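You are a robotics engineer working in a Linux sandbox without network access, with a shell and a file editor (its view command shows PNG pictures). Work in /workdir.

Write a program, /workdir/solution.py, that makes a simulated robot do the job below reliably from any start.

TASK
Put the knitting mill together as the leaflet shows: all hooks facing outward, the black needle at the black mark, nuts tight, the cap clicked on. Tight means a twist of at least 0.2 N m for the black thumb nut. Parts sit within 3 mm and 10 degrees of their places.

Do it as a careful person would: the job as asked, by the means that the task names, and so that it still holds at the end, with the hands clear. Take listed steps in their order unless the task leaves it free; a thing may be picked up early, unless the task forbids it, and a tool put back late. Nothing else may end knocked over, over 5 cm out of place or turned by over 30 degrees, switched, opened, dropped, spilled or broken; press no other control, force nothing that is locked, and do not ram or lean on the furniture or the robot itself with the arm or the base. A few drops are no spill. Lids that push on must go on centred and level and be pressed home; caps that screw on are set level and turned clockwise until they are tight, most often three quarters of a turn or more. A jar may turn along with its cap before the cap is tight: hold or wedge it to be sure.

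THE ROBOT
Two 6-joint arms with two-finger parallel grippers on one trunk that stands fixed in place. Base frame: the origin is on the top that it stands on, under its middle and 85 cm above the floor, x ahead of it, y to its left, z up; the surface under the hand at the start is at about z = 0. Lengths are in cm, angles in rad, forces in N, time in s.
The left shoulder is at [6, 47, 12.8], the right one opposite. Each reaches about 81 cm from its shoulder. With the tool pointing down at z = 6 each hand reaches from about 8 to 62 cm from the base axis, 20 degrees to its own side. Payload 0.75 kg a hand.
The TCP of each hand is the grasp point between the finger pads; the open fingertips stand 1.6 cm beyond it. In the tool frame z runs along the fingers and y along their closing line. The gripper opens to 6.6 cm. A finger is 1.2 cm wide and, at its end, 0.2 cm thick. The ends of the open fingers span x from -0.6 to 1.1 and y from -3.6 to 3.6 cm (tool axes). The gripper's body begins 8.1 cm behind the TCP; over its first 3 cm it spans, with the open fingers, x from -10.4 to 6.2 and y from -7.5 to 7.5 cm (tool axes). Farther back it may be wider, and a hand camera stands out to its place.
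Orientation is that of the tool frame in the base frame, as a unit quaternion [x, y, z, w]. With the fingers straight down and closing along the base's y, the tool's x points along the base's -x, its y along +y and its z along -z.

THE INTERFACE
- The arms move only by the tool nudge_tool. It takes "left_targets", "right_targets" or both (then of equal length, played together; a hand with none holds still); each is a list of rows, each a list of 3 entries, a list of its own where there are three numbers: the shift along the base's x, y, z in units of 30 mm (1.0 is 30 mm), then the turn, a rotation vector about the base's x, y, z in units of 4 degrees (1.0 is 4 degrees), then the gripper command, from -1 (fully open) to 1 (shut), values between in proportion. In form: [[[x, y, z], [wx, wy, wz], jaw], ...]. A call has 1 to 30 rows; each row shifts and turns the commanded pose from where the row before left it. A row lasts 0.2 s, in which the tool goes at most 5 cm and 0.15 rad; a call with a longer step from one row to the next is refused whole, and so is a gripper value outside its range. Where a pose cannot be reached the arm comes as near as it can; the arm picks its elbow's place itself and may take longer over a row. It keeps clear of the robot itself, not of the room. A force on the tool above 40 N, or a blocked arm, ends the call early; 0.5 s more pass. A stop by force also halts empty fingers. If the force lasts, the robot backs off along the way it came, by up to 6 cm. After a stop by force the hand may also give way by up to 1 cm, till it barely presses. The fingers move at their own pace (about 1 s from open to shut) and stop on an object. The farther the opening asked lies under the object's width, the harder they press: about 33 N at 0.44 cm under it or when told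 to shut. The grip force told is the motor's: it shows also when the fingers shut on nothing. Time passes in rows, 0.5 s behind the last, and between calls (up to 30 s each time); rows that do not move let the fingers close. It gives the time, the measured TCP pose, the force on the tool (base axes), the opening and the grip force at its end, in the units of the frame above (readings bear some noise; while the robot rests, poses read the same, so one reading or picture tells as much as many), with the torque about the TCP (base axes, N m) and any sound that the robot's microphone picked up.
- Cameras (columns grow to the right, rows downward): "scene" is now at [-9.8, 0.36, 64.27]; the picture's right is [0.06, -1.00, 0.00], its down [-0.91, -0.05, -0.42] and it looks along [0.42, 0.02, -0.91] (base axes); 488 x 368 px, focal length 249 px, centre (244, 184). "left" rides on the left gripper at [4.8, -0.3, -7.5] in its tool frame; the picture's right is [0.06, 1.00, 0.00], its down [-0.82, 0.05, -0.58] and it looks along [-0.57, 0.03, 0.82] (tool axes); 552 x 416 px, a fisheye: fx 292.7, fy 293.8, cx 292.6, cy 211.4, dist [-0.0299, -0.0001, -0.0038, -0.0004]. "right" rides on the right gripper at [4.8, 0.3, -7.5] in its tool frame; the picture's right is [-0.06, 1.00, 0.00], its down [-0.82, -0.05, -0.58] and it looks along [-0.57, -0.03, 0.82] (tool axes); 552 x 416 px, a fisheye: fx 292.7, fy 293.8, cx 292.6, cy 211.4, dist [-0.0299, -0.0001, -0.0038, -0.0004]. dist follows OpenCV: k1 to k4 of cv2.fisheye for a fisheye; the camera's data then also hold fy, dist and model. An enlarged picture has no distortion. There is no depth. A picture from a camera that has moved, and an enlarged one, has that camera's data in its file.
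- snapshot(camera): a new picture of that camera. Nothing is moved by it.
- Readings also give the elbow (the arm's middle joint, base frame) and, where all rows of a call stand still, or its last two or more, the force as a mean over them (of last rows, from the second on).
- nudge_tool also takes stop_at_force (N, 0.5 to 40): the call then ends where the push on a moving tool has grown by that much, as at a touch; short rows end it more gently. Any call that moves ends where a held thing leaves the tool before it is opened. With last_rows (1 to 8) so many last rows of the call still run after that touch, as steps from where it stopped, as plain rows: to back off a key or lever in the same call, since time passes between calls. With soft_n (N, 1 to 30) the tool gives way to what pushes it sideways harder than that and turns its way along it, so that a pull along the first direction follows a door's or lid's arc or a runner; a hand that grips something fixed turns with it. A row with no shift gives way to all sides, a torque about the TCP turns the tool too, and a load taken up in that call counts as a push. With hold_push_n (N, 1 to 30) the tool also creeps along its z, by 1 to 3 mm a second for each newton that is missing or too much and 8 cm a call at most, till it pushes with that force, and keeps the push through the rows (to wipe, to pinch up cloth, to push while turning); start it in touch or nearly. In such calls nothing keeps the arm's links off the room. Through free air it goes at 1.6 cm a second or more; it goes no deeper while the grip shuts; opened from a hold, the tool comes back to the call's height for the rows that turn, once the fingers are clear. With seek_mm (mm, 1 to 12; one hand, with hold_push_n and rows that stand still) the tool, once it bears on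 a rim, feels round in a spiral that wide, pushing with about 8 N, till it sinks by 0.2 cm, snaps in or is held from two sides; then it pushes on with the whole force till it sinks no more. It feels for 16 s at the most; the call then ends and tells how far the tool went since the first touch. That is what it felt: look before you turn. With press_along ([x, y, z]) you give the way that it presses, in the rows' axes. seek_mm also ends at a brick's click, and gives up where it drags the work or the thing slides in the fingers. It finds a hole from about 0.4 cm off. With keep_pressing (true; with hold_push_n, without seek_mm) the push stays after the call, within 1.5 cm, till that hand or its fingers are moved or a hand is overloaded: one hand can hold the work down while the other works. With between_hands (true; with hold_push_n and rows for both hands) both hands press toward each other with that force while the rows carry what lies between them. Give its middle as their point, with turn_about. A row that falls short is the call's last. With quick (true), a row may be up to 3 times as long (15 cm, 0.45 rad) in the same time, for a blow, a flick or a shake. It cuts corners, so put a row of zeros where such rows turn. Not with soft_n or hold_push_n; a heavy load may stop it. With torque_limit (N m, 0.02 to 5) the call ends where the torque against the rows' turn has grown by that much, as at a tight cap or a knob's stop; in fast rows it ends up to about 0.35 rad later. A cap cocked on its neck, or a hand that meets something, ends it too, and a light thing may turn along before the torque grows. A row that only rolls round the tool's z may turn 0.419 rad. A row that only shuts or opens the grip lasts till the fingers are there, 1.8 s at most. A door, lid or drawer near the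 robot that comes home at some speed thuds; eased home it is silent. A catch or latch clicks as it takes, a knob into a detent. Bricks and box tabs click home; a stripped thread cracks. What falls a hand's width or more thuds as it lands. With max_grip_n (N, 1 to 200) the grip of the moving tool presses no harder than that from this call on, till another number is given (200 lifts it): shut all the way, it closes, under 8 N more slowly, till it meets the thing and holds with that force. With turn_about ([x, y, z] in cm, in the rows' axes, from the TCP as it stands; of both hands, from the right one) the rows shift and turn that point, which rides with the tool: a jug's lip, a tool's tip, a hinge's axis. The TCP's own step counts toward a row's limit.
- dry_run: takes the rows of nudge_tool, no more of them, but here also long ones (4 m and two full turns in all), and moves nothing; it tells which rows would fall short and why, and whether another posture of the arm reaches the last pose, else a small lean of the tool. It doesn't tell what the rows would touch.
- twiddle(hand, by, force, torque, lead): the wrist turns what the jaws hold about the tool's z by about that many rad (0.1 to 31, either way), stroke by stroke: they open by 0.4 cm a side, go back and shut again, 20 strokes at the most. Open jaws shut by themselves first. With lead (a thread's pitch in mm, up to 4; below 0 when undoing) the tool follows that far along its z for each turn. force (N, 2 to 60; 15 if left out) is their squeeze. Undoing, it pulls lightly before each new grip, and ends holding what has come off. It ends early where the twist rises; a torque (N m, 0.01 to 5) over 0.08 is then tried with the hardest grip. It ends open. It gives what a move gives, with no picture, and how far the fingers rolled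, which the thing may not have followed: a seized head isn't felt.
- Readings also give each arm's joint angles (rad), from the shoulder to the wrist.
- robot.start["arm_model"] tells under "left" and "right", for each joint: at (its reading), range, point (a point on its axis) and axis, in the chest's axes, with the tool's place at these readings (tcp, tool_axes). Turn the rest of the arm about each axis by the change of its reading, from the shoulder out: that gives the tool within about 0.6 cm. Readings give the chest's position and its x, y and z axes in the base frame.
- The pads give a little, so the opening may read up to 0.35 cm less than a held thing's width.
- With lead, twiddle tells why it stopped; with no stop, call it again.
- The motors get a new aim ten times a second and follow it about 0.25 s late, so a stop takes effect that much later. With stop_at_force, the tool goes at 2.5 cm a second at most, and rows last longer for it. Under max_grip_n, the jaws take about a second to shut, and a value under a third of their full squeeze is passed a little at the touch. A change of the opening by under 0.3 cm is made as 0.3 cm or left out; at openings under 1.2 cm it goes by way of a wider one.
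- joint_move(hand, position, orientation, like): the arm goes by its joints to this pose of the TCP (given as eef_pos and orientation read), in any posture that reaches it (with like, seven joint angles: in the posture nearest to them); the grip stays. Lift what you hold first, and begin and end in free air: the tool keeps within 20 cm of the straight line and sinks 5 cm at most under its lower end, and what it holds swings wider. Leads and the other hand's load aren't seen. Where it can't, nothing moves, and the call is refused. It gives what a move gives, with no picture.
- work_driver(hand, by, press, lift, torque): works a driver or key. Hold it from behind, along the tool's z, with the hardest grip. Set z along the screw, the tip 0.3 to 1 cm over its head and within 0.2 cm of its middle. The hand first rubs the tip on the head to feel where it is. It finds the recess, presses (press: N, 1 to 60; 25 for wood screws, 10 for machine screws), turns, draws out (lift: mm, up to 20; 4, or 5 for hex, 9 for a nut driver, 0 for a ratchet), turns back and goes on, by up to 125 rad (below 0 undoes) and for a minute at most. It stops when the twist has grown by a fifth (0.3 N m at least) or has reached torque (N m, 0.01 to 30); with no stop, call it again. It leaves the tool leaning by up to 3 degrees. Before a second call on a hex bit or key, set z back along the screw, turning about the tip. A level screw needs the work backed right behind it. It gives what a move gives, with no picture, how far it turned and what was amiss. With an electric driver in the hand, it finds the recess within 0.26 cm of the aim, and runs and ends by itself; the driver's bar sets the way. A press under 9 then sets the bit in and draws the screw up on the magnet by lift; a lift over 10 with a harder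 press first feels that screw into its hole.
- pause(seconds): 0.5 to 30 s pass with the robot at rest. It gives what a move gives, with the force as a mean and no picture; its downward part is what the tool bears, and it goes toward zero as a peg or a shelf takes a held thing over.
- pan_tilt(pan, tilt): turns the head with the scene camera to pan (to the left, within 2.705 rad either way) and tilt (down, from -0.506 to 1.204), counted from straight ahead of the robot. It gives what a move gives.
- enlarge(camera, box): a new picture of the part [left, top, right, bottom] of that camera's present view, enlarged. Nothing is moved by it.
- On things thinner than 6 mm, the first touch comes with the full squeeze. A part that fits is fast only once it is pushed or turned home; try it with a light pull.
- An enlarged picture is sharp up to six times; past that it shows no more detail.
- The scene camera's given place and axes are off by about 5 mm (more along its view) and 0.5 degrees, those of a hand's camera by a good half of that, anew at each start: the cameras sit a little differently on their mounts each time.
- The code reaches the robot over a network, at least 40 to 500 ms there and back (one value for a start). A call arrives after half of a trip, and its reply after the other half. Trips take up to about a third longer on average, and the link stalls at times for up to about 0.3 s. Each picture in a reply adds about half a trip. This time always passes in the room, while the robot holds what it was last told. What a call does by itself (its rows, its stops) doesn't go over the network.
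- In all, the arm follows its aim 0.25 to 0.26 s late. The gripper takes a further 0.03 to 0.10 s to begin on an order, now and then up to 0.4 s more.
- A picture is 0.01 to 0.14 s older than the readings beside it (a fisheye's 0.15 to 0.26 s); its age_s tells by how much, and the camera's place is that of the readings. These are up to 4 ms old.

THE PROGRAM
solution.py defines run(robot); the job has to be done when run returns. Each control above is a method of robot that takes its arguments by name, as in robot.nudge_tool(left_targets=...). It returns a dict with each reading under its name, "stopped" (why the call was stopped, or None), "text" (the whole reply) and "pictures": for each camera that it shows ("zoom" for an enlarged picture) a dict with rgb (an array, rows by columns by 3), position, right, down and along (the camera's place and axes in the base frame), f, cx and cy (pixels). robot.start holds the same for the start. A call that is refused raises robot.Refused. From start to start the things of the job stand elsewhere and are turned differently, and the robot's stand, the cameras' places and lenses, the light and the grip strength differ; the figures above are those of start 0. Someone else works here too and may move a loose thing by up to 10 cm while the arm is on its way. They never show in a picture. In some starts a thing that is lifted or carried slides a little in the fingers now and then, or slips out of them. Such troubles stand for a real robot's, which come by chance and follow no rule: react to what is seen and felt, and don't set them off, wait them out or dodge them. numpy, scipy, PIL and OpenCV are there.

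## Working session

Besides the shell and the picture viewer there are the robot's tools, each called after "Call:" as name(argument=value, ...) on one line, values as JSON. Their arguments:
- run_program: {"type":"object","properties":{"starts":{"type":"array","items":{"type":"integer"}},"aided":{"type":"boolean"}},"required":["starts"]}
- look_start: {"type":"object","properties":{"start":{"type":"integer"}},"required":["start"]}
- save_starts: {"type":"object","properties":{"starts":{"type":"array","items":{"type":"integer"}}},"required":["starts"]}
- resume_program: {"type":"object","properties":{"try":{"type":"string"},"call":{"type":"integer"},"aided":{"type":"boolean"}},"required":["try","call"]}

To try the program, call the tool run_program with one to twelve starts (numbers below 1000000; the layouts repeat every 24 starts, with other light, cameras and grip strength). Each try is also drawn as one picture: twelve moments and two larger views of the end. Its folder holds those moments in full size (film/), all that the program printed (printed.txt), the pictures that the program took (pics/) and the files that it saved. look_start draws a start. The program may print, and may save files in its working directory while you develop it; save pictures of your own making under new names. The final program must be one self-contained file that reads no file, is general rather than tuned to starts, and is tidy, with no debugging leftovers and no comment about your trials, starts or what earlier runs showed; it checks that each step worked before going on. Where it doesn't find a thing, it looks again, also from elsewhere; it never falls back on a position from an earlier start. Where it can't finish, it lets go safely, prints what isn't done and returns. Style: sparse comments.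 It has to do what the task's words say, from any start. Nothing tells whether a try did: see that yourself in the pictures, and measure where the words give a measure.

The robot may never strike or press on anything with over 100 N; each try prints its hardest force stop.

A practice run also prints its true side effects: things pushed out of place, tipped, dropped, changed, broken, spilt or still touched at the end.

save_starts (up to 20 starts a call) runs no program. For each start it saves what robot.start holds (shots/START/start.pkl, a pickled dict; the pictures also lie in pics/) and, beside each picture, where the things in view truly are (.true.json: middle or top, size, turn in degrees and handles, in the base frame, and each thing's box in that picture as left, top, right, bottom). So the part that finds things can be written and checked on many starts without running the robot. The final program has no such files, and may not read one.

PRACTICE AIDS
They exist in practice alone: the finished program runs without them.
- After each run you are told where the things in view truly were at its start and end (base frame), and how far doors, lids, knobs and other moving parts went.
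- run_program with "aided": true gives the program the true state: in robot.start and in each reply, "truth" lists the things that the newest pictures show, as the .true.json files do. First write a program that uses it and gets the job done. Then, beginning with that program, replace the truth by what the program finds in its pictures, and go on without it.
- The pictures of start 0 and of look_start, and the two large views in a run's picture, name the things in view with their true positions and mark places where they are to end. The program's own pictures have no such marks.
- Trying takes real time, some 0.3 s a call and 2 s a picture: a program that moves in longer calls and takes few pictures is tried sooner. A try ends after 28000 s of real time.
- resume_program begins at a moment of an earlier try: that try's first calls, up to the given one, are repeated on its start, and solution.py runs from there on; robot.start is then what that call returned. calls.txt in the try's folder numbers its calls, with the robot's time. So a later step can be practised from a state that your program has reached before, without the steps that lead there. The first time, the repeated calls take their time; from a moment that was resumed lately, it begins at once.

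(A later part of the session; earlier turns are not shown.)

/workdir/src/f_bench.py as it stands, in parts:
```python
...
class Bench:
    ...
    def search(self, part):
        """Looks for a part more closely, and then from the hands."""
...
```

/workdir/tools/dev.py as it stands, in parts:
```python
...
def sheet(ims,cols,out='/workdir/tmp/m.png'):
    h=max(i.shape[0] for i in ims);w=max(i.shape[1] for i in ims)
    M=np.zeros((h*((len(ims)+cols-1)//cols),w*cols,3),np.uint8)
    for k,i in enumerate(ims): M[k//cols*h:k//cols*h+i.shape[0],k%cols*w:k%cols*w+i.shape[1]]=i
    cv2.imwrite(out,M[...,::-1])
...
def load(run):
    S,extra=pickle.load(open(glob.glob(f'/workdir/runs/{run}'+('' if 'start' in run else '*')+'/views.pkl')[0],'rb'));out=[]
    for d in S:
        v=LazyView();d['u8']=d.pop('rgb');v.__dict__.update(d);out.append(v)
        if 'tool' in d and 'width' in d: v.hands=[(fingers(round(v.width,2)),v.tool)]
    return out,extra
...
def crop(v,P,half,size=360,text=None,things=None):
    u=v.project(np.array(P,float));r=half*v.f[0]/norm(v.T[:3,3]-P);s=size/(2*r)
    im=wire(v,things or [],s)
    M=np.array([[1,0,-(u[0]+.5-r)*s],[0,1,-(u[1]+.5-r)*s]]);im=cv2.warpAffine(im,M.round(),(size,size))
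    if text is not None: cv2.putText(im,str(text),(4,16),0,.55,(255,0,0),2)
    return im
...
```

Call:
run_program(starts=[0,1,2,3,4,5,6,7,8,9,10,11])

```text
start 0: the program ran to its end; ended at 2884 s after 818 calls; force stops 0; side effects: mill wheel is still touched; picture: runs/051_start0/film.png
truly, at the start (base frame, cm): yellow gear ring middle [32.4, 31.1, 1.4], turned -71.0 degrees; teal clamp ring middle [24.8, -24.0, 1.4], turned -50.0 degrees; black hook needle middle [11.0, 21.4, 4.5], turned -180.0 degrees; blue hook needle middle [11.0, 17.8, 4.5], turned -180.0 degrees; blue hook needle middle [11.0, 14.2, 4.5], turned -180.0 degrees; blue hook needle middle [11.0, -14.2, 4.5], turned -180.0 degrees; blue hook needle middle [11.0, -17.8, 4.5], turned -180.0 degrees; blue hook needle middle [11.0, -21.4, 4.5], turned -180.0 degrees; blue hook needle middle [11.0, -25.0, 4.5], turned -180.0 degrees; blue hook needle middle [11.0, -28.6, 4.5], turned -180.0 degrees; blue hook needle middle [11.0, -32.2, 4.5], turned -180.0 degrees; blue hook needle middle [11.0, 32.2, 4.5], turned -180.0 degrees; blue hook needle middle [11.0, 28.6, 4.5], turned -180.0 degrees; blue hook needle middle [11.0, 25.0, 4.5], turned -180.0 degrees; white crank wheel middle [10.9, -2.8, 4.2], turned -90.0 degrees; green yarn guide middle [19.4, 24.0, 1.5], turned -78.0 degrees
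truly, at the end (base frame, cm): yellow gear ring middle [32.7, 31.3, 1.4], turned -71.0 degrees; teal clamp ring middle [24.8, -24.0, 1.4], turned -50.0 degrees; black hook needle middle [11.1, 21.4, 4.5], turned -180.0 degrees; blue hook needle middle [11.1, 17.8, 4.5], turned -180.0 degrees; blue hook needle middle [11.1, 14.2, 4.5], turned -180.0 degrees; blue hook needle middle [11.1, -14.2, 4.5], turned -180.0 degrees; blue hook needle middle [11.1, -17.8, 4.5], turned -180.0 degrees; blue hook needle middle [11.1, -21.4, 4.5], turned -180.0 degrees; blue hook needle middle [11.1, -25.0, 4.5], turned -180.0 degrees; blue hook needle middle [11.1, -28.6, 4.5], turned -180.0 degrees; blue hook needle middle [11.1, -32.2, 4.5], turned -180.0 degrees; blue hook needle middle [11.1, 32.2, 4.5], turned -180.0 degrees; blue hook needle middle [11.1, 28.6, 4.5], turned -180.0 degrees; blue hook needle middle [11.1, 25.0, 4.5], turned -180.0 degrees; white crank wheel middle [7.0, -4.2, 2.9], turned -150.0 degrees; green yarn guide middle [19.5, 23.7, 1.5], turned -82.0 degrees
Traceback (most recent call last):
  File "solution.py", line 1938, in run
    try: body(B,robot)
         ~~~~^^^^^^^^^
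  File "solution.py", line 1987, in body
    B.assemble()
    ~~~~~~~~~~^^
  File "solution.py", line 1876, in assemble
    raise Trouble(f"the {seat.part.name} could not be fitted")
<run_path>.Trouble: the white crank wheel could not be fitted

start 1: the program ran to its end; ended at 200 s after 123 calls; force stops 0; side effects: none; picture: runs/051_start1/film.png
truly, at the start (base frame, cm): yellow gear ring middle [29.7, 35.4, 1.3], turned -26.0 degrees; teal clamp ring middle [24.8, -24.0, 1.4], turned -50.0 degrees; black hook needle middle [11.0, 21.4, 4.5], turned -180.0 degrees; blue hook needle middle [11.0, 17.8, 4.5], turned -180.0 degrees; blue hook needle middle [11.0, 14.2, 4.5], turned -180.0 degrees; blue hook needle middle [11.0, -14.2, 4.5], turned -180.0 degrees; blue hook needle middle [11.0, -17.8, 4.5], turned -180.0 degrees; blue hook needle middle [11.0, -21.4, 4.5], turned -180.0 degrees; blue hook needle middle [11.0, -25.0, 4.5], turned -180.0 degrees; blue hook needle middle [11.0, -28.6, 4.5], turned -180.0 degrees; blue hook needle middle [11.0, -32.2, 4.5], turned -180.0 degrees; blue hook needle middle [11.0, 32.2, 4.5], turned -180.0 degrees; blue hook needle middle [11.0, 28.6, 4.5], turned -180.0 degrees; blue hook needle middle [11.0, 25.0, 4.5], turned -180.0 degrees; white crank wheel middle [10.9, -2.8, 4.2], turned -90.0 degrees; green yarn guide middle [36.3, 14.9, 1.2], turned -28.0 degrees
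truly, at the end (base frame, cm): yellow gear ring middle [29.7, 35.4, 1.3], turned -26.0 degrees; teal clamp ring middle [24.8, -24.0, 1.4], turned -50.0 degrees; black hook needle middle [11.1, 21.4, 4.5], turned 180.0 degrees; blue hook needle middle [11.1, 17.8, 4.5], turned 180.0 degrees; blue hook needle middle [11.1, 14.2, 4.5], turned 180.0 degrees; blue hook needle middle [11.1, -14.2, 4.5], turned 180.0 degrees; blue hook needle middle [11.1, -17.8, 4.5], turned 180.0 degrees; blue hook needle middle [11.1, -21.4, 4.5], turned 180.0 degrees; blue hook needle middle [11.1, -25.0, 4.5], turned 180.0 degrees; blue hook needle middle [11.1, -28.6, 4.5], turned 180.0 degrees; blue hook needle middle [11.1, -32.2, 4.5], turned 180.0 degrees; blue hook needle middle [11.1, 32.2, 4.5], turned 180.0 degrees; blue hook needle middle [11.1, 28.6, 4.5], turned 180.0 degrees; blue hook needle middle [11.1, 25.0, 4.5], turned 180.0 degrees; white crank wheel middle [18.0, -7.1, 5.6], turned -93.0 degrees; green yarn guide middle [36.3, 14.9, 1.2], turned -28.0 degrees

start 2: the program ran to its end; ended at 905 s after 524 calls; force stops 0; side effects: mill wheel is still touched; picture: runs/051_start2/film.png
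truly, at the start (base frame, cm): yellow gear ring middle [27.2, 29.3, 1.6], turned 92.0 degrees; teal clamp ring middle [24.8, -24.0, 1.4], turned -50.0 degrees; black hook needle middle [11.0, 21.4, 4.5], turned 180.0 degrees; blue hook needle middle [11.0, 17.8, 4.5], turned 180.0 degrees; blue hook needle middle [11.0, 14.2, 4.5], turned 180.0 degrees; blue hook needle middle [11.0, -14.2, 4.5], turned 180.0 degrees; blue hook needle middle [11.0, -17.8, 4.5], turned 180.0 degrees; blue hook needle middle [11.0, -21.4, 4.5], turned 180.0 degrees; blue hook needle middle [11.0, -25.0, 4.5], turned 180.0 degrees; blue hook needle middle [11.0, -28.6, 4.5], turned 180.0 degrees; blue hook needle middle [11.0, -32.2, 4.5], turned 180.0 degrees; blue hook needle middle [11.0, 32.2, 4.5], turned 180.0 degrees; blue hook needle middle [11.0, 28.6, 4.5], turned 180.0 degrees; blue hook needle middle [11.0, 25.0, 4.5], turned 180.0 degrees; white crank wheel middle [10.9, -2.8, 4.2], turned -90.0 degrees; green yarn guide middle [28.4, 17.2, 1.5], turned 159.0 degrees
truly, at the end (base frame, cm): yellow gear ring middle [27.2, 29.3, 1.6], turned 92.0 degrees; teal clamp ring middle [24.8, -24.0, 1.4], turned -50.0 degrees; black hook needle middle [11.1, 21.4, 4.5], turned -180.0 degrees; blue hook needle middle [11.1, 17.8, 4.5], turned -180.0 degrees; blue hook needle middle [11.1, 14.2, 4.5], turned -180.0 degrees; blue hook needle middle [11.1, -14.2, 4.5], turned -180.0 degrees; blue hook needle middle [11.1, -17.8, 4.5], turned -180.0 degrees; blue hook needle middle [11.1, -21.4, 4.5], turned -180.0 degrees; blue hook needle middle [11.1, -25.0, 4.5], turned -180.0 degrees; blue hook needle middle [11.1, -28.6, 4.5], turned -180.0 degrees; blue hook needle middle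 [11.1, -32.2, 4.5], turned -180.0 degrees; blue hook needle middle [11.1, 32.2, 4.5], turned -180.0 degrees; blue hook needle middle [11.1, 28.6, 4.5], turned -180.0 degrees; blue hook needle middle [11.1, 25.0, 4.5], turned -180.0 degrees; white crank wheel middle [7.9, -0.1, 3.5], turned 168.0 degrees; green yarn guide middle [28.3, 17.3, 1.5], turned 158.0 degrees
Traceback (most recent call last):
  File "solution.py", line 1938, in run
    try: body(B,robot)
         ~~~~^^^^^^^^^
  File "solution.py", line 1987, in body
    B.assemble()
    ~~~~~~~~~~^^
  File "solution.py", line 1876, in assemble
    raise Trouble(f"the {seat.part.name} could not be fitted")
<run_path>.Trouble: the white crank wheel could not be fitted

start 3: the program ran to its end; ended at 1979 s after 518 calls; force stops 0; side effects: none; picture: runs/051_start3/film.png
truly, at the start (base frame, cm): yellow gear ring middle [23.3, 29.5, 1.6], turned 127.0 degrees; teal clamp ring middle [24.8, -24.0, 1.4], turned -50.0 degrees; black hook needle middle [11.0, 21.4, 4.5], turned 180.0 degrees; blue hook needle middle [11.0, 17.8, 4.5], turned 180.0 degrees; blue hook needle middle [11.0, -14.2, 4.5], turned 180.0 degrees; blue hook needle middle [11.0, -17.8, 4.5], turned 180.0 degrees; blue hook needle middle [11.0, -21.4, 4.5], turned 180.0 degrees; blue hook needle middle [11.0, -25.0, 4.5], turned 180.0 degrees; blue hook needle middle [11.0, -28.6, 4.5], turned 180.0 degrees; blue hook needle middle [11.0, -32.2, 4.5], turned 180.0 degrees; blue hook needle middle [11.0, 32.2, 4.5], turned 180.0 degrees; blue hook needle middle [11.0, 28.6, 4.5], turned 180.0 degrees; blue hook needle middle [11.0, 25.0, 4.5], turned 180.0 degrees; white crank wheel middle [10.9, -2.8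, 4.2], turned -90.0 degrees; green yarn guide middle [40.2, 20.8, 0.6], turned 92.0 degrees; orange row counter middle [3.3, 13.5, 1.1], turned -36.0 degrees
truly, at the end (base frame, cm): yellow gear ring middle [23.3, 29.5, 1.6], turned 127.0 degrees; teal clamp ring middle [24.8, -24.0, 1.4], turned -50.0 degrees; black hook needle middle [11.1, 21.4, 4.5], turned -180.0 degrees; blue hook needle middle [11.1, 17.8, 4.5], turned -180.0 degrees; blue hook needle middle [11.1, 14.2, 4.5], turned -180.0 degrees; blue hook needle middle [11.1, -14.2, 4.5], turned -180.0 degrees; blue hook needle middle [11.1, -17.8, 4.5], turned -180.0 degrees; blue hook needle middle [11.1, -21.4, 4.5], turned -180.0 degrees; blue hook needle middle [11.1, -25.0, 4.5], turned -180.0 degrees; blue hook needle middle [11.1, -28.6, 4.5], turned -180.0 degrees; blue hook needle middle [11.1, -32.2, 4.5], turned -180.0 degrees; blue hook needle middle [11.1, 32.2, 4.5], turned -180.0 degrees; blue hook needle middle [11.1, 28.6, 4.5], turned -180.0 degrees; blue hook needle middle [11.1, 25.0, 4.5], turned -180.0 degrees; white crank wheel middle [8.6, -0.5, 3.5], turned 139.0 degrees; green yarn guide middle [40.2, 20.8, 0.6], turned 92.0 degrees
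Traceback (most recent call last):
  File "solution.py", line 1938, in run
    try: body(B,robot)
         ~~~~^^^^^^^^^
  File "solution.py", line 1987, in body
    B.assemble()
    ~~~~~~~~~~^^
  File "solution.py", line 1876, in assemble
    raise Trouble(f"the {seat.part.name} could not be fitted")
<run_path>.Trouble: the white crank wheel could not be fitted

start 4: the program ran to its end; ended at 1747 s after 748 calls; force stops 0; side effects: mill wheel is still touched; picture: runs/051_start4/film.png
truly, at the start (base frame, cm): yellow gear ring middle [31.6, 26.0, 1.6], turned 78.0 degrees; teal clamp ring middle [24.8, -24.0, 1.4], turned -50.0 degrees; black hook needle middle [11.0, 21.4, 4.5], turned 180.0 degrees; blue hook needle middle [11.0, 17.8, 4.5], turned 180.0 degrees; blue hook needle middle [11.0, 14.2, 4.5], turned 180.0 degrees; blue hook needle middle [11.0, -14.2, 4.5], turned 180.0 degrees; blue hook needle middle [11.0, -17.8, 4.5], turned 180.0 degrees; blue hook needle middle [11.0, -21.4, 4.5], turned 180.0 degrees; blue hook needle middle [11.0, -25.0, 4.5], turned 180.0 degrees; blue hook needle middle [11.0, -28.6, 4.5], turned 180.0 degrees; blue hook needle middle [11.0, -32.2, 4.5], turned 180.0 degrees; blue hook needle middle [11.0, 32.2, 4.5], turned 180.0 degrees; blue hook needle middle [11.0, 28.6, 4.5], turned 180.0 degrees; blue hook needle middle [11.0, 25.0, 4.5], turned 180.0 degrees; white crank wheel middle [10.9, -2.8, 4.2], turned -90.0 degrees; green yarn guide middle [21.2, 24.6, 1.5], turned 4.0 degrees
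truly, at the end (base frame, cm): yellow gear ring middle [31.6, 26.0, 1.6], turned 78.0 degrees; teal clamp ring middle [24.8, -24.0, 1.4], turned -50.0 degrees; black hook needle middle [11.0, 21.4, 4.5], turned 180.0 degrees; blue hook needle middle [11.0, 17.8, 4.5], turned 180.0 degrees; blue hook needle middle [11.0, 14.2, 4.5], turned 180.0 degrees; blue hook needle middle [11.0, -14.2, 4.5], turned 180.0 degrees; blue hook needle middle [11.0, -17.8, 4.5], turned 180.0 degrees; blue hook needle middle [11.0, -21.4, 4.5], turned 180.0 degrees; blue hook needle middle [11.0, -25.0, 4.5], turned 180.0 degrees; blue hook needle middle [11.0, -28.6, 4.5], turned 180.0 degrees; blue hook needle middle [11.0, -32.2, 4.5], turned 180.0 degrees; blue hook needle middle [11.0, 32.2, 4.5], turned 180.0 degrees; blue hook needle middle [11.0, 28.6, 4.5], turned 180.0 degrees; blue hook needle middle [11.0, 25.0, 4.5], turned 180.0 degrees; white crank wheel middle [4.2, -6.5, 2.6], turned -61.0 degrees; green yarn guide middle [21.2, 24.6, 1.5], turned 4.0 degrees
Traceback (most recent call last):
  File "solution.py", line 1938, in run
    try: body(B,robot)
         ~~~~^^^^^^^^^
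  File "solution.py", line 1987, in body
    B.assemble()
    ~~~~~~~~~~^^
  File "solution.py", line 1876, in assemble
    raise Trouble(f"the {seat.part.name} could not be fitted")
<run_path>.Trouble: the white crank wheel could not be fitted

start 5: the program ran to its end; ended at 222 s after 121 calls; force stops 0; side effects: none; picture: runs/051_start5/film.png
truly, at the start (base frame, cm): yellow gear ring middle [26.3, 34.4, 1.6], turned 64.0 degrees; teal clamp ring middle [24.8, -24.0, 1.4], turned -50.0 degrees; black hook needle middle [11.0, 21.4, 4.5], turned 180.0 degrees; blue hook needle middle [11.0, 17.8, 4.5], turned 180.0 degrees; blue hook needle middle [11.0, 14.2, 4.5], turned 180.0 degrees; blue hook needle middle [11.0, -14.2, 4.5], turned 180.0 degrees; blue hook needle middle [11.0, -17.8, 4.5], turned 180.0 degrees; blue hook needle middle [11.0, -21.4, 4.5], turned 180.0 degrees; blue hook needle middle [11.0, -25.0, 4.5], turned 180.0 degrees; blue hook needle middle [11.0, -28.6, 4.5], turned 180.0 degrees; blue hook needle middle [11.0, -32.2, 4.5], turned 180.0 degrees; blue hook needle middle [11.0, 32.2, 4.5], turned 180.0 degrees; blue hook needle middle [11.0, 28.6, 4.5], turned 180.0 degrees; blue hook needle middle [11.0, 25.0, 4.5], turned 180.0 degrees; white crank wheel middle [10.9, -2.8, 4.2], turned -90.0 degrees; green yarn guide middle [19.3, 14.8, 1.5], turned -91.0 degrees
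truly, at the end (base frame, cm): yellow gear ring middle [26.3, 34.4, 1.6], turned 64.0 degrees; teal clamp ring middle [24.8, -24.0, 1.4], turned -50.0 degrees; black hook needle middle [11.1, 21.4, 4.5], turned -180.0 degrees; blue hook needle middle [11.1, 17.8, 4.5], turned -180.0 degrees; blue hook needle middle [11.1, 14.2, 4.5], turned -180.0 degrees; blue hook needle middle [11.1, -14.2, 4.5], turned -180.0 degrees; blue hook needle middle [11.1, -17.8, 4.5], turned -180.0 degrees; blue hook needle middle [11.1, -21.4, 4.5], turned -180.0 degrees; blue hook needle middle [11.1, -25.0, 4.5], turned -180.0 degrees; blue hook needle middle [11.1, -28.6, 4.5], turned -180.0 degrees; blue hook needle middle [11.1, -32.2, 4.5], turned -180.0 degrees; blue hook needle middle [11.1, 32.2, 4.5], turned -180.0 degrees; blue hook needle middle [11.1, 28.6, 4.5], turned -180.0 degrees; blue hook needle middle [11.1, 25.0, 4.5], turned -180.0 degrees; white crank wheel middle [18.1, -7.1, 5.6], turned -91.0 degrees; green yarn guide middle [19.3, 14.8, 1.5], turned -91.0 degrees

start 6: the program ran to its end; ended at 1273 s after 327 calls; force stops 0; side effects: mill wheel is still touched; picture: runs/051_start6/film.png
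truly, at the start (base frame, cm): yellow gear ring middle [25.3, 36.7, 1.3], turned -172.0 degrees; teal clamp ring middle [24.8, -24.0, 1.4], turned -50.0 degrees; blue hook needle middle [11.0, -17.8, 4.5], turned 180.0 degrees; blue hook needle middle [11.0, -21.4, 4.5], turned 180.0 degrees; blue hook needle middle [11.0, -25.0, 4.5], turned 180.0 degrees; blue hook needle middle [11.0, -28.6, 4.5], turned 180.0 degrees; blue hook needle middle [11.0, -32.2, 4.5], turned 180.0 degrees; blue hook needle middle [11.0, 32.2, 4.5], turned 180.0 degrees; white crank wheel middle [10.9, -2.8, 4.2], turned -90.0 degrees; green yarn guide middle [35.4, 23.9, 1.2], turned -68.0 degrees; orange row counter middle [2.6, 29.2, 1.1], turned 81.0 degrees; black thumb nut middle [11.1, 9.2, 1.7], turned -90.0 degrees; black thumb nut middle [11.1, 4.0, 1.7], turned -90.0 degrees; eyelet press lever middle [39.5, -48.0, 29.9], turned to -0.0 degrees (shut 0.0, open 50.0); eyelet press ram middle [42.0, -48.0, 10.9], slid to 0.0 (shut 0.0, open 2.2); ball of yarn middle [33.0, 58.0, 3.0], turned 90.0 degrees
truly, at the end (base frame, cm): yellow gear ring middle [25.3, 36.9, 1.3], turned -172.0 degrees; teal clamp ring middle [24.8, -24.0, 1.4], turned -50.0 degrees; black hook needle middle [11.1, 21.4, 4.5], turned 180.0 degrees; blue hook needle middle [11.1, 17.8, 4.5], turned 180.0 degrees; blue hook needle middle [11.1, 14.2, 4.5], turned 180.0 degrees; blue hook needle middle [11.1, -14.2, 4.5], turned 180.0 degrees; blue hook needle middle [11.1, -17.8, 4.5], turned 180.0 degrees; blue hook needle middle [11.1, -21.4, 4.5], turned 180.0 degrees; blue hook needle middle [11.1, -25.0, 4.5], turned 180.0 degrees; blue hook needle middle [11.1, -28.6, 4.5], turned 180.0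 degrees; blue hook needle middle [11.1, -32.2, 4.5], turned 180.0 degrees; blue hook needle middle [11.1, 32.2, 4.5], turned 180.0 degrees; blue hook needle middle [11.1, 28.6, 4.5], turned 180.0 degrees; blue hook needle middle [11.1, 25.0, 4.5], turned 180.0 degrees; white crank wheel middle [7.2, -1.6, 2.7], turned -97.0 degrees; green yarn guide middle [35.9, 23.9, 1.1], turned -66.0 degrees
truly, parts that move: eyelet press lever turns from 0 (shut) to 50 (open) degrees: -0 at the start, -0 to -0 on the way, -0 at the end; eyelet press ram slides from 0 (shut) to 22 (open) mm: 0 at the start, 0 to 0 on the way, 0 at the end
Traceback (most recent call last):
  File "solution.py", line 1938, in run
    try: body(B,robot)
         ~~~~^^^^^^^^^
  File "solution.py", line 1987, in body
    B.assemble()
    ~~~~~~~~~~^^
  File "solution.py", line 1876, in assemble
    raise Trouble(f"the {seat.part.name} could not be fitted")
<run_path>.Trouble: the white crank wheel could not be fitted

start 7: the program ran to its end; ended at 280 s after 140 calls; force stops 0; side effects: none; picture: runs/051_start7/film.png
truly, at the start (base frame, cm): yellow gear ring middle [22.8, 37.4, 1.3], turned 39.0 degrees; teal clamp ring middle [24.8, -24.0, 1.4], turned -50.0 degrees; black hook needle middle [11.1, 21.4, 4.5], turned 180.0 degrees; blue hook needle middle [11.0, 17.8, 4.5], turned 180.0 degrees; blue hook needle middle [11.0, 14.2, 4.5], turned 180.0 degrees; blue hook needle middle [11.0, -14.2, 4.5], turned 180.0 degrees; blue hook needle middle [11.0, -17.8, 4.5], turned 180.0 degrees; blue hook needle middle [11.0, -21.4, 4.5], turned 180.0 degrees; blue hook needle middle [11.0, -25.0, 4.5], turned 180.0 degrees; blue hook needle middle [11.0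, -28.6, 4.5], turned 180.0 degrees; blue hook needle middle [11.0, -32.2, 4.5], turned 180.0 degrees; blue hook needle middle [11.1, 32.2, 4.5], turned 180.0 degrees; blue hook needle middle [11.1, 28.6, 4.5], turned 180.0 degrees; blue hook needle middle [11.1, 25.0, 4.5], turned 180.0 degrees; white crank wheel middle [10.9, -2.8, 4.2], turned -90.0 degrees; green yarn guide middle [24.6, 15.3, 1.5], turned -111.0 degrees
truly, at the end (base frame, cm): yellow gear ring middle [22.8, 37.4, 1.3], turned 39.0 degrees; teal clamp ring middle [24.8, -24.0, 1.4], turned -50.0 degrees; black hook needle middle [11.1, 21.4, 4.5], turned -180.0 degrees; blue hook needle middle [11.1, 17.8, 4.5], turned -180.0 degrees; blue hook needle middle [11.1, 14.2, 4.5], turned -180.0 degrees; blue hook needle middle [11.1, -14.2, 4.5], turned -180.0 degrees; blue hook needle middle [11.1, -17.8, 4.5], turned -180.0 degrees; blue hook needle middle [11.1, -21.4, 4.5], turned -180.0 degrees; blue hook needle middle [11.1, -25.0, 4.5], turned -180.0 degrees; blue hook needle middle [11.1, -28.6, 4.5], turned -180.0 degrees; blue hook needle middle [11.1, -32.2, 4.5], turned -180.0 degrees; blue hook needle middle [11.1, 32.2, 4.5], turned -180.0 degrees; blue hook needle middle [11.1, 28.6, 4.5], turned -180.0 degrees; blue hook needle middle [11.1, 25.0, 4.5], turned -180.0 degrees; white crank wheel middle [18.0, -7.1, 5.6], turned -92.0 degrees; green yarn guide middle [24.6, 15.3, 1.5], turned -111.0 degrees

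start 8: the program ran to its end; ended at 210 s after 121 calls; force stops 0; side effects: none; picture: runs/051_start8/film.png
truly, at the start (base frame, cm): yellow gear ring middle [33.0, 32.5, 1.3], turned 67.0 degrees; teal clamp ring middle [24.8, -24.0, 1.4], turned -50.0 degrees; black hook needle middle [11.0, 21.4, 4.5], turned -180.0 degrees; blue hook needle middle [11.0, 17.8, 4.5], turned -180.0 degrees; blue hook needle middle [11.0, 14.2, 4.5], turned -180.0 degrees; blue hook needle middle [11.0, -14.2, 4.5], turned -180.0 degrees; blue hook needle middle [11.0, -17.8, 4.5], turned -180.0 degrees; blue hook needle middle [11.0, -21.4, 4.5], turned -180.0 degrees; blue hook needle middle [11.0, -25.0, 4.5], turned -180.0 degrees; blue hook needle middle [11.0, -28.6, 4.5], turned -180.0 degrees; blue hook needle middle [11.0, -32.2, 4.5], turned -180.0 degrees; blue hook needle middle [11.0, 32.2, 4.5], turned -180.0 degrees; blue hook needle middle [11.0, 28.6, 4.5], turned -180.0 degrees; blue hook needle middle [11.0, 25.0, 4.5], turned -180.0 degrees; white crank wheel middle [10.9, -2.8, 4.2], turned -90.0 degrees; green yarn guide middle [19.2, 17.4, 1.5], turned 124.0 degrees
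truly, at the end (base frame, cm): yellow gear ring middle [33.0, 32.5, 1.3], turned 67.0 degrees; teal clamp ring middle [24.8, -24.0, 1.4], turned -50.0 degrees; black hook needle middle [11.1, 21.4, 4.5], turned 180.0 degrees; blue hook needle middle [11.0, 17.8, 4.5], turned 180.0 degrees; blue hook needle middle [11.0, 14.2, 4.5], turned 180.0 degrees; blue hook needle middle [11.0, -14.2, 4.5], turned 180.0 degrees; blue hook needle middle [11.0, -17.8, 4.5], turned 180.0 degrees; blue hook needle middle [11.0, -21.4, 4.5], turned 180.0 degrees; blue hook needle middle [11.0, -25.0, 4.5], turned 180.0 degrees; blue hook needle middle [11.0, -28.6, 4.5], turned 180.0 degrees; blue hook needle middle [11.0, -32.2, 4.5], turned 180.0 degrees; blue hook needle middle [11.1, 32.2, 4.5], turned 180.0 degrees; blue hook needle middle [11.1, 28.6, 4.5], turned 180.0 degrees; blue hook needle middle [11.1, 25.0, 4.5], turned 180.0 degrees; white crank wheel middle [18.0, -7.2, 5.6], turned -93.0 degrees; green yarn guide middle [19.2, 17.4, 1.5], turned 124.0 degrees

start 9: the program ran to its end; ended at 561 s after 179 calls; force stops 0; side effects: none; picture: runs/051_start9/film.png
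truly, at the start (base frame, cm): yellow gear ring middle [24.7, 36.7, 1.3], turned 17.0 degrees; teal clamp ring middle [24.8, -24.0, 1.4], turned -50.0 degrees; black hook needle middle [11.0, 21.4, 4.5], turned 180.0 degrees; blue hook needle middle [11.0, -17.8, 4.5], turned 180.0 degrees; blue hook needle middle [11.0, -21.4, 4.5], turned 180.0 degrees; blue hook needle middle [11.0, -25.0, 4.5], turned 180.0 degrees; blue hook needle middle [11.0, -28.6, 4.5], turned 180.0 degrees; blue hook needle middle [11.0, -32.2, 4.5], turned 180.0 degrees; blue hook needle middle [11.0, 32.2, 4.5], turned 180.0 degrees; blue hook needle middle [11.0, 28.6, 4.5], turned 180.0 degrees; blue hook needle middle [11.0, 25.0, 4.5], turned 180.0 degrees; white crank wheel middle [10.9, -2.8, 4.2], turned -90.0 degrees; green yarn guide middle [27.0, 20.9, 1.5], turned -62.0 degrees; orange row counter middle [1.1, 33.2, 1.1], turned 61.0 degrees; black thumb nut middle [11.1, 9.2, 1.7], turned -90.0 degrees; black thumb nut middle [11.1, 4.0, 1.7], turned -90.0 degrees
truly, at the end (base frame, cm): yellow gear ring middle [24.7, 36.7, 1.3], turned 17.0 degrees; teal clamp ring middle [24.8, -24.0, 1.4], turned -50.0 degrees; black hook needle middle [11.0, 21.4, 4.5], turned -180.0 degrees; blue hook needle middle [11.0, 17.8, 4.5], turned -180.0 degrees; blue hook needle middle [11.0, 14.2, 4.5], turned -180.0 degrees; blue hook needle middle [11.0, -14.2, 4.5], turned -180.0 degrees; blue hook needle middle [11.0, -17.8, 4.5], turned -180.0 degrees; blue hook needle middle [11.0, -21.4, 4.5], turned -180.0 degrees; blue hook needle middle [11.0, -25.0, 4.5], turned -180.0 degrees; blue hook needle middle [11.0, -28.6, 4.5], turned -180.0 degrees; blue hook needle middle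 [11.0, -32.2, 4.5], turned -180.0 degrees; blue hook needle middle [11.0, 32.2, 4.5], turned -180.0 degrees; blue hook needle middle [11.0, 28.6, 4.5], turned -180.0 degrees; blue hook needle middle [11.0, 25.0, 4.5], turned -180.0 degrees; white crank wheel middle [18.0, -7.2, 5.6], turned -89.0 degrees; green yarn guide middle [27.0, 20.9, 1.5], turned -62.0 degrees
truly, parts that move: eyelet press lever turns from 0 (shut) to 50 (open) degrees: -0 at the start, -0 to -0 on the way, -0 at the end

start 10: the program ran to its end; ended at 550 s after 300 calls; force stops 0; side effects: none; picture: runs/051_start10/film.png
truly, at the start (base frame, cm): yellow gear ring middle [29.9, 29.2, 1.6], turned 166.0 degrees; teal clamp ring middle [24.8, -24.0, 1.4], turned -50.0 degrees; black hook needle middle [11.0, 21.4, 4.5], turned 180.0 degrees; blue hook needle middle [11.0, 17.8, 4.5], turned 180.0 degrees; blue hook needle middle [11.0, 14.2, 4.5], turned 180.0 degrees; blue hook needle middle [11.0, -17.8, 4.5], turned 180.0 degrees; blue hook needle middle [11.0, -21.4, 4.5], turned 180.0 degrees; blue hook needle middle [11.0, -25.0, 4.5], turned 180.0 degrees; blue hook needle middle [11.0, -28.6, 4.5], turned 180.0 degrees; blue hook needle middle [11.0, -32.2, 4.5], turned 180.0 degrees; blue hook needle middle [11.0, 32.2, 4.5], turned 180.0 degrees; blue hook needle middle [11.0, 28.6, 4.5], turned 180.0 degrees; blue hook needle middle [11.0, 25.0, 4.5], turned 180.0 degrees; white crank wheel middle [10.9, -2.8, 4.2], turned -90.0 degrees; green yarn guide middle [35.3, -7.6, 1.2], turned -14.0 degrees; orange row counter middle [2.1, 19.2, 1.1], turned 119.0 degrees
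truly, at the end (base frame, cm): yellow gear ring middle [29.9, 29.2, 1.6], turned 166.0 degrees; teal clamp ring middle [24.8, -24.0, 1.4], turned -50.0 degrees; black hook needle middle [11.0, 21.4, 4.5], turned 180.0 degrees; blue hook needle middle [11.0, 17.8, 4.5], turned 180.0 degrees; blue hook needle middle [11.0, 14.2, 4.5], turned 180.0 degrees; blue hook needle middle [11.0, -14.2, 4.5], turned 180.0 degrees; blue hook needle middle [11.0, -17.8, 4.5], turned 180.0 degrees; blue hook needle middle [11.0, -21.4, 4.5], turned 180.0 degrees; blue hook needle middle [11.0, 32.2, 4.5], turned 180.0 degrees; blue hook needle middle [11.0, 28.6, 4.5], turned 180.0 degrees; blue hook needle middle [11.0, 25.0, 4.5], turned 180.0 degrees; white crank wheel middle [3.0, -8.5, 2.2], turned -42.0 degrees; green yarn guide middle [35.3, -7.6, 1.2], turned -14.0 degrees; orange row counter middle [2.1, 19.2, 1.1], turned 119.0 degrees; black thumb nut middle [11.1, 9.2, 1.7], turned -90.0 degrees; black thumb nut middle [11.1, 4.0, 1.7], turned -90.0 degrees
Traceback (most recent call last):
  File "solution.py", line 1938, in run
    try: body(B,robot)
         ~~~~^^^^^^^^^
  File "solution.py", line 1987, in body
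    B.assemble()
    ~~~~~~~~~~^^
  File "solution.py", line 1876, in assemble
    raise Trouble(f"the {seat.part.name} could not be fitted")
<run_path>.Trouble: the white crank wheel could not be fitted

start 11: the program ran to its end; ended at 226 s after 121 calls; force stops 0; side effects: none; picture: runs/051_start11/film.png
truly, at the start (base frame, cm): yellow gear ring middle [27.4, 31.6, 1.6], turned -136.0 degrees; teal clamp ring middle [24.8, -24.0, 1.4], turned -50.0 degrees; black hook needle middle [11.0, 21.4, 4.5], turned 180.0 degrees; blue hook needle middle [11.0, 17.8, 4.5], turned 180.0 degrees; blue hook needle middle [11.0, 14.2, 4.5], turned 180.0 degrees; blue hook needle middle [11.0, -14.2, 4.5], turned 180.0 degrees; blue hook needle middle [11.0, -17.8, 4.5], turned 180.0 degrees; blue hook needle middle [11.0, -21.4, 4.5], turned 180.0 degrees; blue hook needle middle [11.0, -25.0, 4.5], turned 180.0 degrees; blue hook needle middle [11.0, -28.6, 4.5], turned 180.0 degrees; blue hook needle middle [11.0, -32.2, 4.5], turned 180.0 degrees; blue hook needle middle [11.0, 32.2, 4.5], turned 180.0 degrees; blue hook needle middle [11.0, 28.6, 4.5], turned 180.0 degrees; blue hook needle middle [11.0, 25.0, 4.5], turned 180.0 degrees; white crank wheel middle [10.9, -2.8, 4.2], turned -90.0 degrees; green yarn guide middle [39.1, 19.5, 0.6], turned 148.0 degrees
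truly, at the end (base frame, cm): yellow gear ring middle [27.4, 31.6, 1.6], turned -136.0 degrees; teal clamp ring middle [24.8, -24.0, 1.4], turned -50.0 degrees; black hook needle middle [11.0, 21.4, 4.5], turned 180.0 degrees; blue hook needle middle [11.0, 17.8, 4.5], turned 180.0 degrees; blue hook needle middle [11.0, 14.2, 4.5], turned 180.0 degrees; blue hook needle middle [11.0, -14.2, 4.5], turned 180.0 degrees; blue hook needle middle [11.0, -17.8, 4.5], turned 180.0 degrees; blue hook needle middle [11.0, -21.4, 4.5], turned 180.0 degrees; blue hook needle middle [11.0, -25.0, 4.5], turned 180.0 degrees; blue hook needle middle [11.0, -28.6, 4.5], turned 180.0 degrees; blue hook needle middle [11.0, -32.2, 4.5], turned 180.0 degrees; blue hook needle middle [11.0, 32.2, 4.5], turned 180.0 degrees; blue hook needle middle [11.0, 28.6, 4.5], turned 180.0 degrees; blue hook needle middle [11.0, 25.0, 4.5], turned 180.0 degrees; white crank wheel middle [18.0, -7.1, 5.6], turned -93.0 degrees; green yarn guide middle [39.1, 19.5, 0.6], turned 148.0 degrees
```

```bash
cd /workdir; for k in 0 2 3 4 6 10 9 7; do echo "--- $k"; grep -E '^==|^!!|spot white crank wheel 0.[5-9]' runs/051_start$k/log.txt | cut -c1-150 | sed -E 's/ t [0-9.]+ call [0-9]+//; s/white crank wheel/W/' | awk '!s[$0]++' | head -14; done; cat > tmp/d1.py <<'E'
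exec(open('/workdir/tools/dev.py').read())
ims=[]
for k in range(12):
    V,_=load('051_start%d'%k);L=open('runs/051_start%d/log.txt'%k).read()
    i=int(re.search(r'== DROP.*?\[(\d+) scene\]',L,re.S).group(1))
    c=[v for v in V[i:i+8] if v.tag=='scene' and v.f[0]>300]
    m=re.search(r'== DROP.*?\[(\d+) scene\]\n  spot white',L,re.S)
    v=V[int(m.group(1))] if m else V[i]
    ims.append(crop(v,[10,-3,2],11,330,k))
sheet(ims,4)
E
python3 tmp/d1.py
```

```text
--- 0
  spot W 0.90 [10.68 -1.98  4.03]
== 16 W right cost 0.41  yaw/lean [(30, 0), (30, 0)]
== DROP 0.9 [17.04 -5.92 12.28]
!! dropped [[], []]
  spot W 0.51 [19.88 -2.56  5.67]
  spot W 0.58 [21.7  -2.88  4.76]
  spot W 0.51 [21.56 -2.58  4.88]
  spot W 0.52 [21.5  -2.62  4.91]
  spot W 0.85 [19.74 -4.82  4.97]
  spot W 0.50 [21.6  -2.6   4.82]
  spot W 0.85 [19.73 -4.9   4.95]
  spot W 0.55 [22.49 -2.56  5.51]
  spot W 0.52 [20.28 -2.26  4.95]
  spot W 0.51 [21.48 -2.39  4.87]
--- 2
  spot W 0.88 [10.91 -2.64  3.94]
== 16 W right cost 0.38  yaw/lean [(31, 0), (30, 0)]
== DROP 0.5 [14.46 -4.76 16.48]
!! dropped [[], []]
  spot W 0.71 [8.23 0.16 3.5 ]
== 16 W left cost 18.49 staged yaw/lean [(-67, 24), (-115, 30)]
!! the fingers did not get round the W [['left hand out of reach, approached as far as the arm can: row 2 (row 2: the
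  spot W 0.76 [8.15 0.08 3.38]
== 16 W right cost 17.11 staged yaw/lean [(-68, 22), (-70, 30)]
!! the fingers did not get round the W [[], ['right hand out of reach, approached as far as the arm can: row 1 (row 1
  spot W 0.52 [8.25 0.45 3.57]
  spot W 0.74 [8.24 0.08 3.36]
== 16 W left cost 18.54 staged yaw/lean [(-68, 23), (-115, 30)]
!! the fingers did not get round the W [['left hand out of reach, approached as far as the arm can: row 1 (row 1: the
--- 3
  spot W 0.91 [10.78 -3.55  4.04]
== 16 W right cost 0.37  yaw/lean [(30, 0), (30, 0)]
== DROP 0.5 [14.32 -5.73 16.48]
!! dropped [[], []]
  spot W 0.54 [23.93 -3.65  8.92]
  spot W 0.82 [ 8.46 -1.27  3.36]
== 16 W right cost 3.74 staged yaw/lean [(-119, 36), (15, 46)]
!! the right hand met something on its way down [[], ['right hand out of reach, approached as far as the arm can: row 1 (row 1: the a
  spot W 0.53 [25.44 -2.45  8.55]
  spot W 0.61 [27.23 -5.3   5.31]
  spot W 0.99 [ 8.44 -1.27  3.53]
  spot W 0.82 [ 8.46 -1.27  3.37]
!! no grip is found for the W [[], []]
  spot W 0.60 [28.21 -6.17  4.62]
--- 4
  spot W 0.85 [12.16 -1.74  3.96]
== 16 W right cost 0.48  yaw/lean [(31, 0), (30, 0)]
== DROP 0.25 [13.9  -2.84 16.48]
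!! dropped [[], []]
  spot W 0.56 [ 5.46 -6.06  3.48]
  spot W 0.74 [ 7.82 -5.67  3.56]
  spot W 0.65 [ 5.46 -5.58  2.93]
!! no grip is found for the W [[], []]
  spot W 0.52 [ 5.35 -5.6   3.21]
  spot W 0.87 [ 5.16 -5.32  3.39]
  spot W 0.54 [ 5.36 -5.69  3.3 ]
  spot W 0.58 [23.61 -1.67  8.74]
  spot W 0.52 [ 5.56 -6.2   3.37]
  spot W 0.69 [ 5.41 -5.39  2.95]
--- 6
  spot W 0.88 [12.01 -2.9   4.26]
== 16 W right cost 0.42  yaw/lean [(31, 1), (30, 0)]
== DROP 0.9 [18.48 -6.81 16.48]
!! dropped [[], []]
  spot W 0.50 [ 9.   -0.29  4.07]
  spot W 0.68 [ 7.57 -1.18  3.42]
  spot W 0.64 [ 8.55 -0.82  4.04]
== 16 W right cost 0.55  yaw/lean [(5, 0), (30, 0)]
!! the W was missed [[], []]
  spot W 0.51 [ 8.53 -1.29  4.23]
  spot W 0.70 [ 7.86 -1.25  4.13]
  spot W 0.64 [ 7.88 -1.37  4.1 ]
== 16 W right cost 0.91  yaw/lean [(-152, 0), (-135, 0)]
!! the fingers did not get round the W [[], ['right hand out of reach, approached as far as the arm can: row 2 (row 2
--- 10
  spot W 0.93 [10.64 -2.17  4.16]
== 16 W right cost 0.43  yaw/lean [(31, 0), (30, 0)]
== DROP 0.75 [15.97 -5.46 16.48]
!! dropped [[], []]
  spot W 0.56 [27.11 -2.77  4.98]
  spot W 0.68 [ 2.32 -7.38  4.09]
== 16 W right cost 0.48  yaw/lean [(-12, 0), (15, 0)]
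!! the right hand met something on its way down [[], ['right hand out of reach, approached as far as the arm can: row 3 (row 3: the ar
  spot W 0.51 [27.4  -4.15  4.87]
  spot W 0.67 [ 2.32 -7.43  3.99]
== 16 W right cost 0.70  yaw/lean [(72, 0), (75, 0)]
== 16 W right cost 3.24  yaw/lean [(90, 26), (90, 36)]
!! the W was missed [[], []]
  spot W 0.72 [ 3.43 -7.39  1.96]
--- 9
  spot W 0.94 [10.67 -1.55  4.12]
== 16 W right cost 0.49  yaw/lean [(31, 1), (30, 0)]
== DROP 0.0 [10.51 -1.6  16.48]
!! dropped [[], []]
  spot W 0.51 [16.97  2.08  4.86]
  spot W 0.50 [16.87  2.04  4.94]
  spot W 0.72 [20.74  3.92  9.29]
  spot W 0.58 [28.17 -4.2   4.81]
  spot W 0.89 [15.33  2.19  3.6 ]
== 16 W left cost 16.85 staged yaw/lean [(-156, 2), (-165, 0)]
== 16 W left cost 5.07 staged yaw/lean [(-177, 29), (-15, 46)]
== 16 W left cost 0.91  yaw/lean [(-105, 0), (30, 0)]
== 16 W left cost 0.89  yaw/lean [(-25, 0), (-165, 0)]
--- 7
  spot W 0.91 [11.44 -3.53  4.17]
  spot W 0.66 [20.49 -1.52  9.48]
== 16 W right cost 0.39  yaw/lean [(34, 1), (30, 0)]
== DROP 0.9 [17.87 -7.46 16.48]
!! dropped [[], []]
  spot W 0.76 [ 24.37 -15.64   3.77]
== 16 W right cost 4.79 staged yaw/lean [(14, 37), (15, 46)]
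== 16 W right cost 0.45  yaw/lean [(150, 0), (15, 0)]
```

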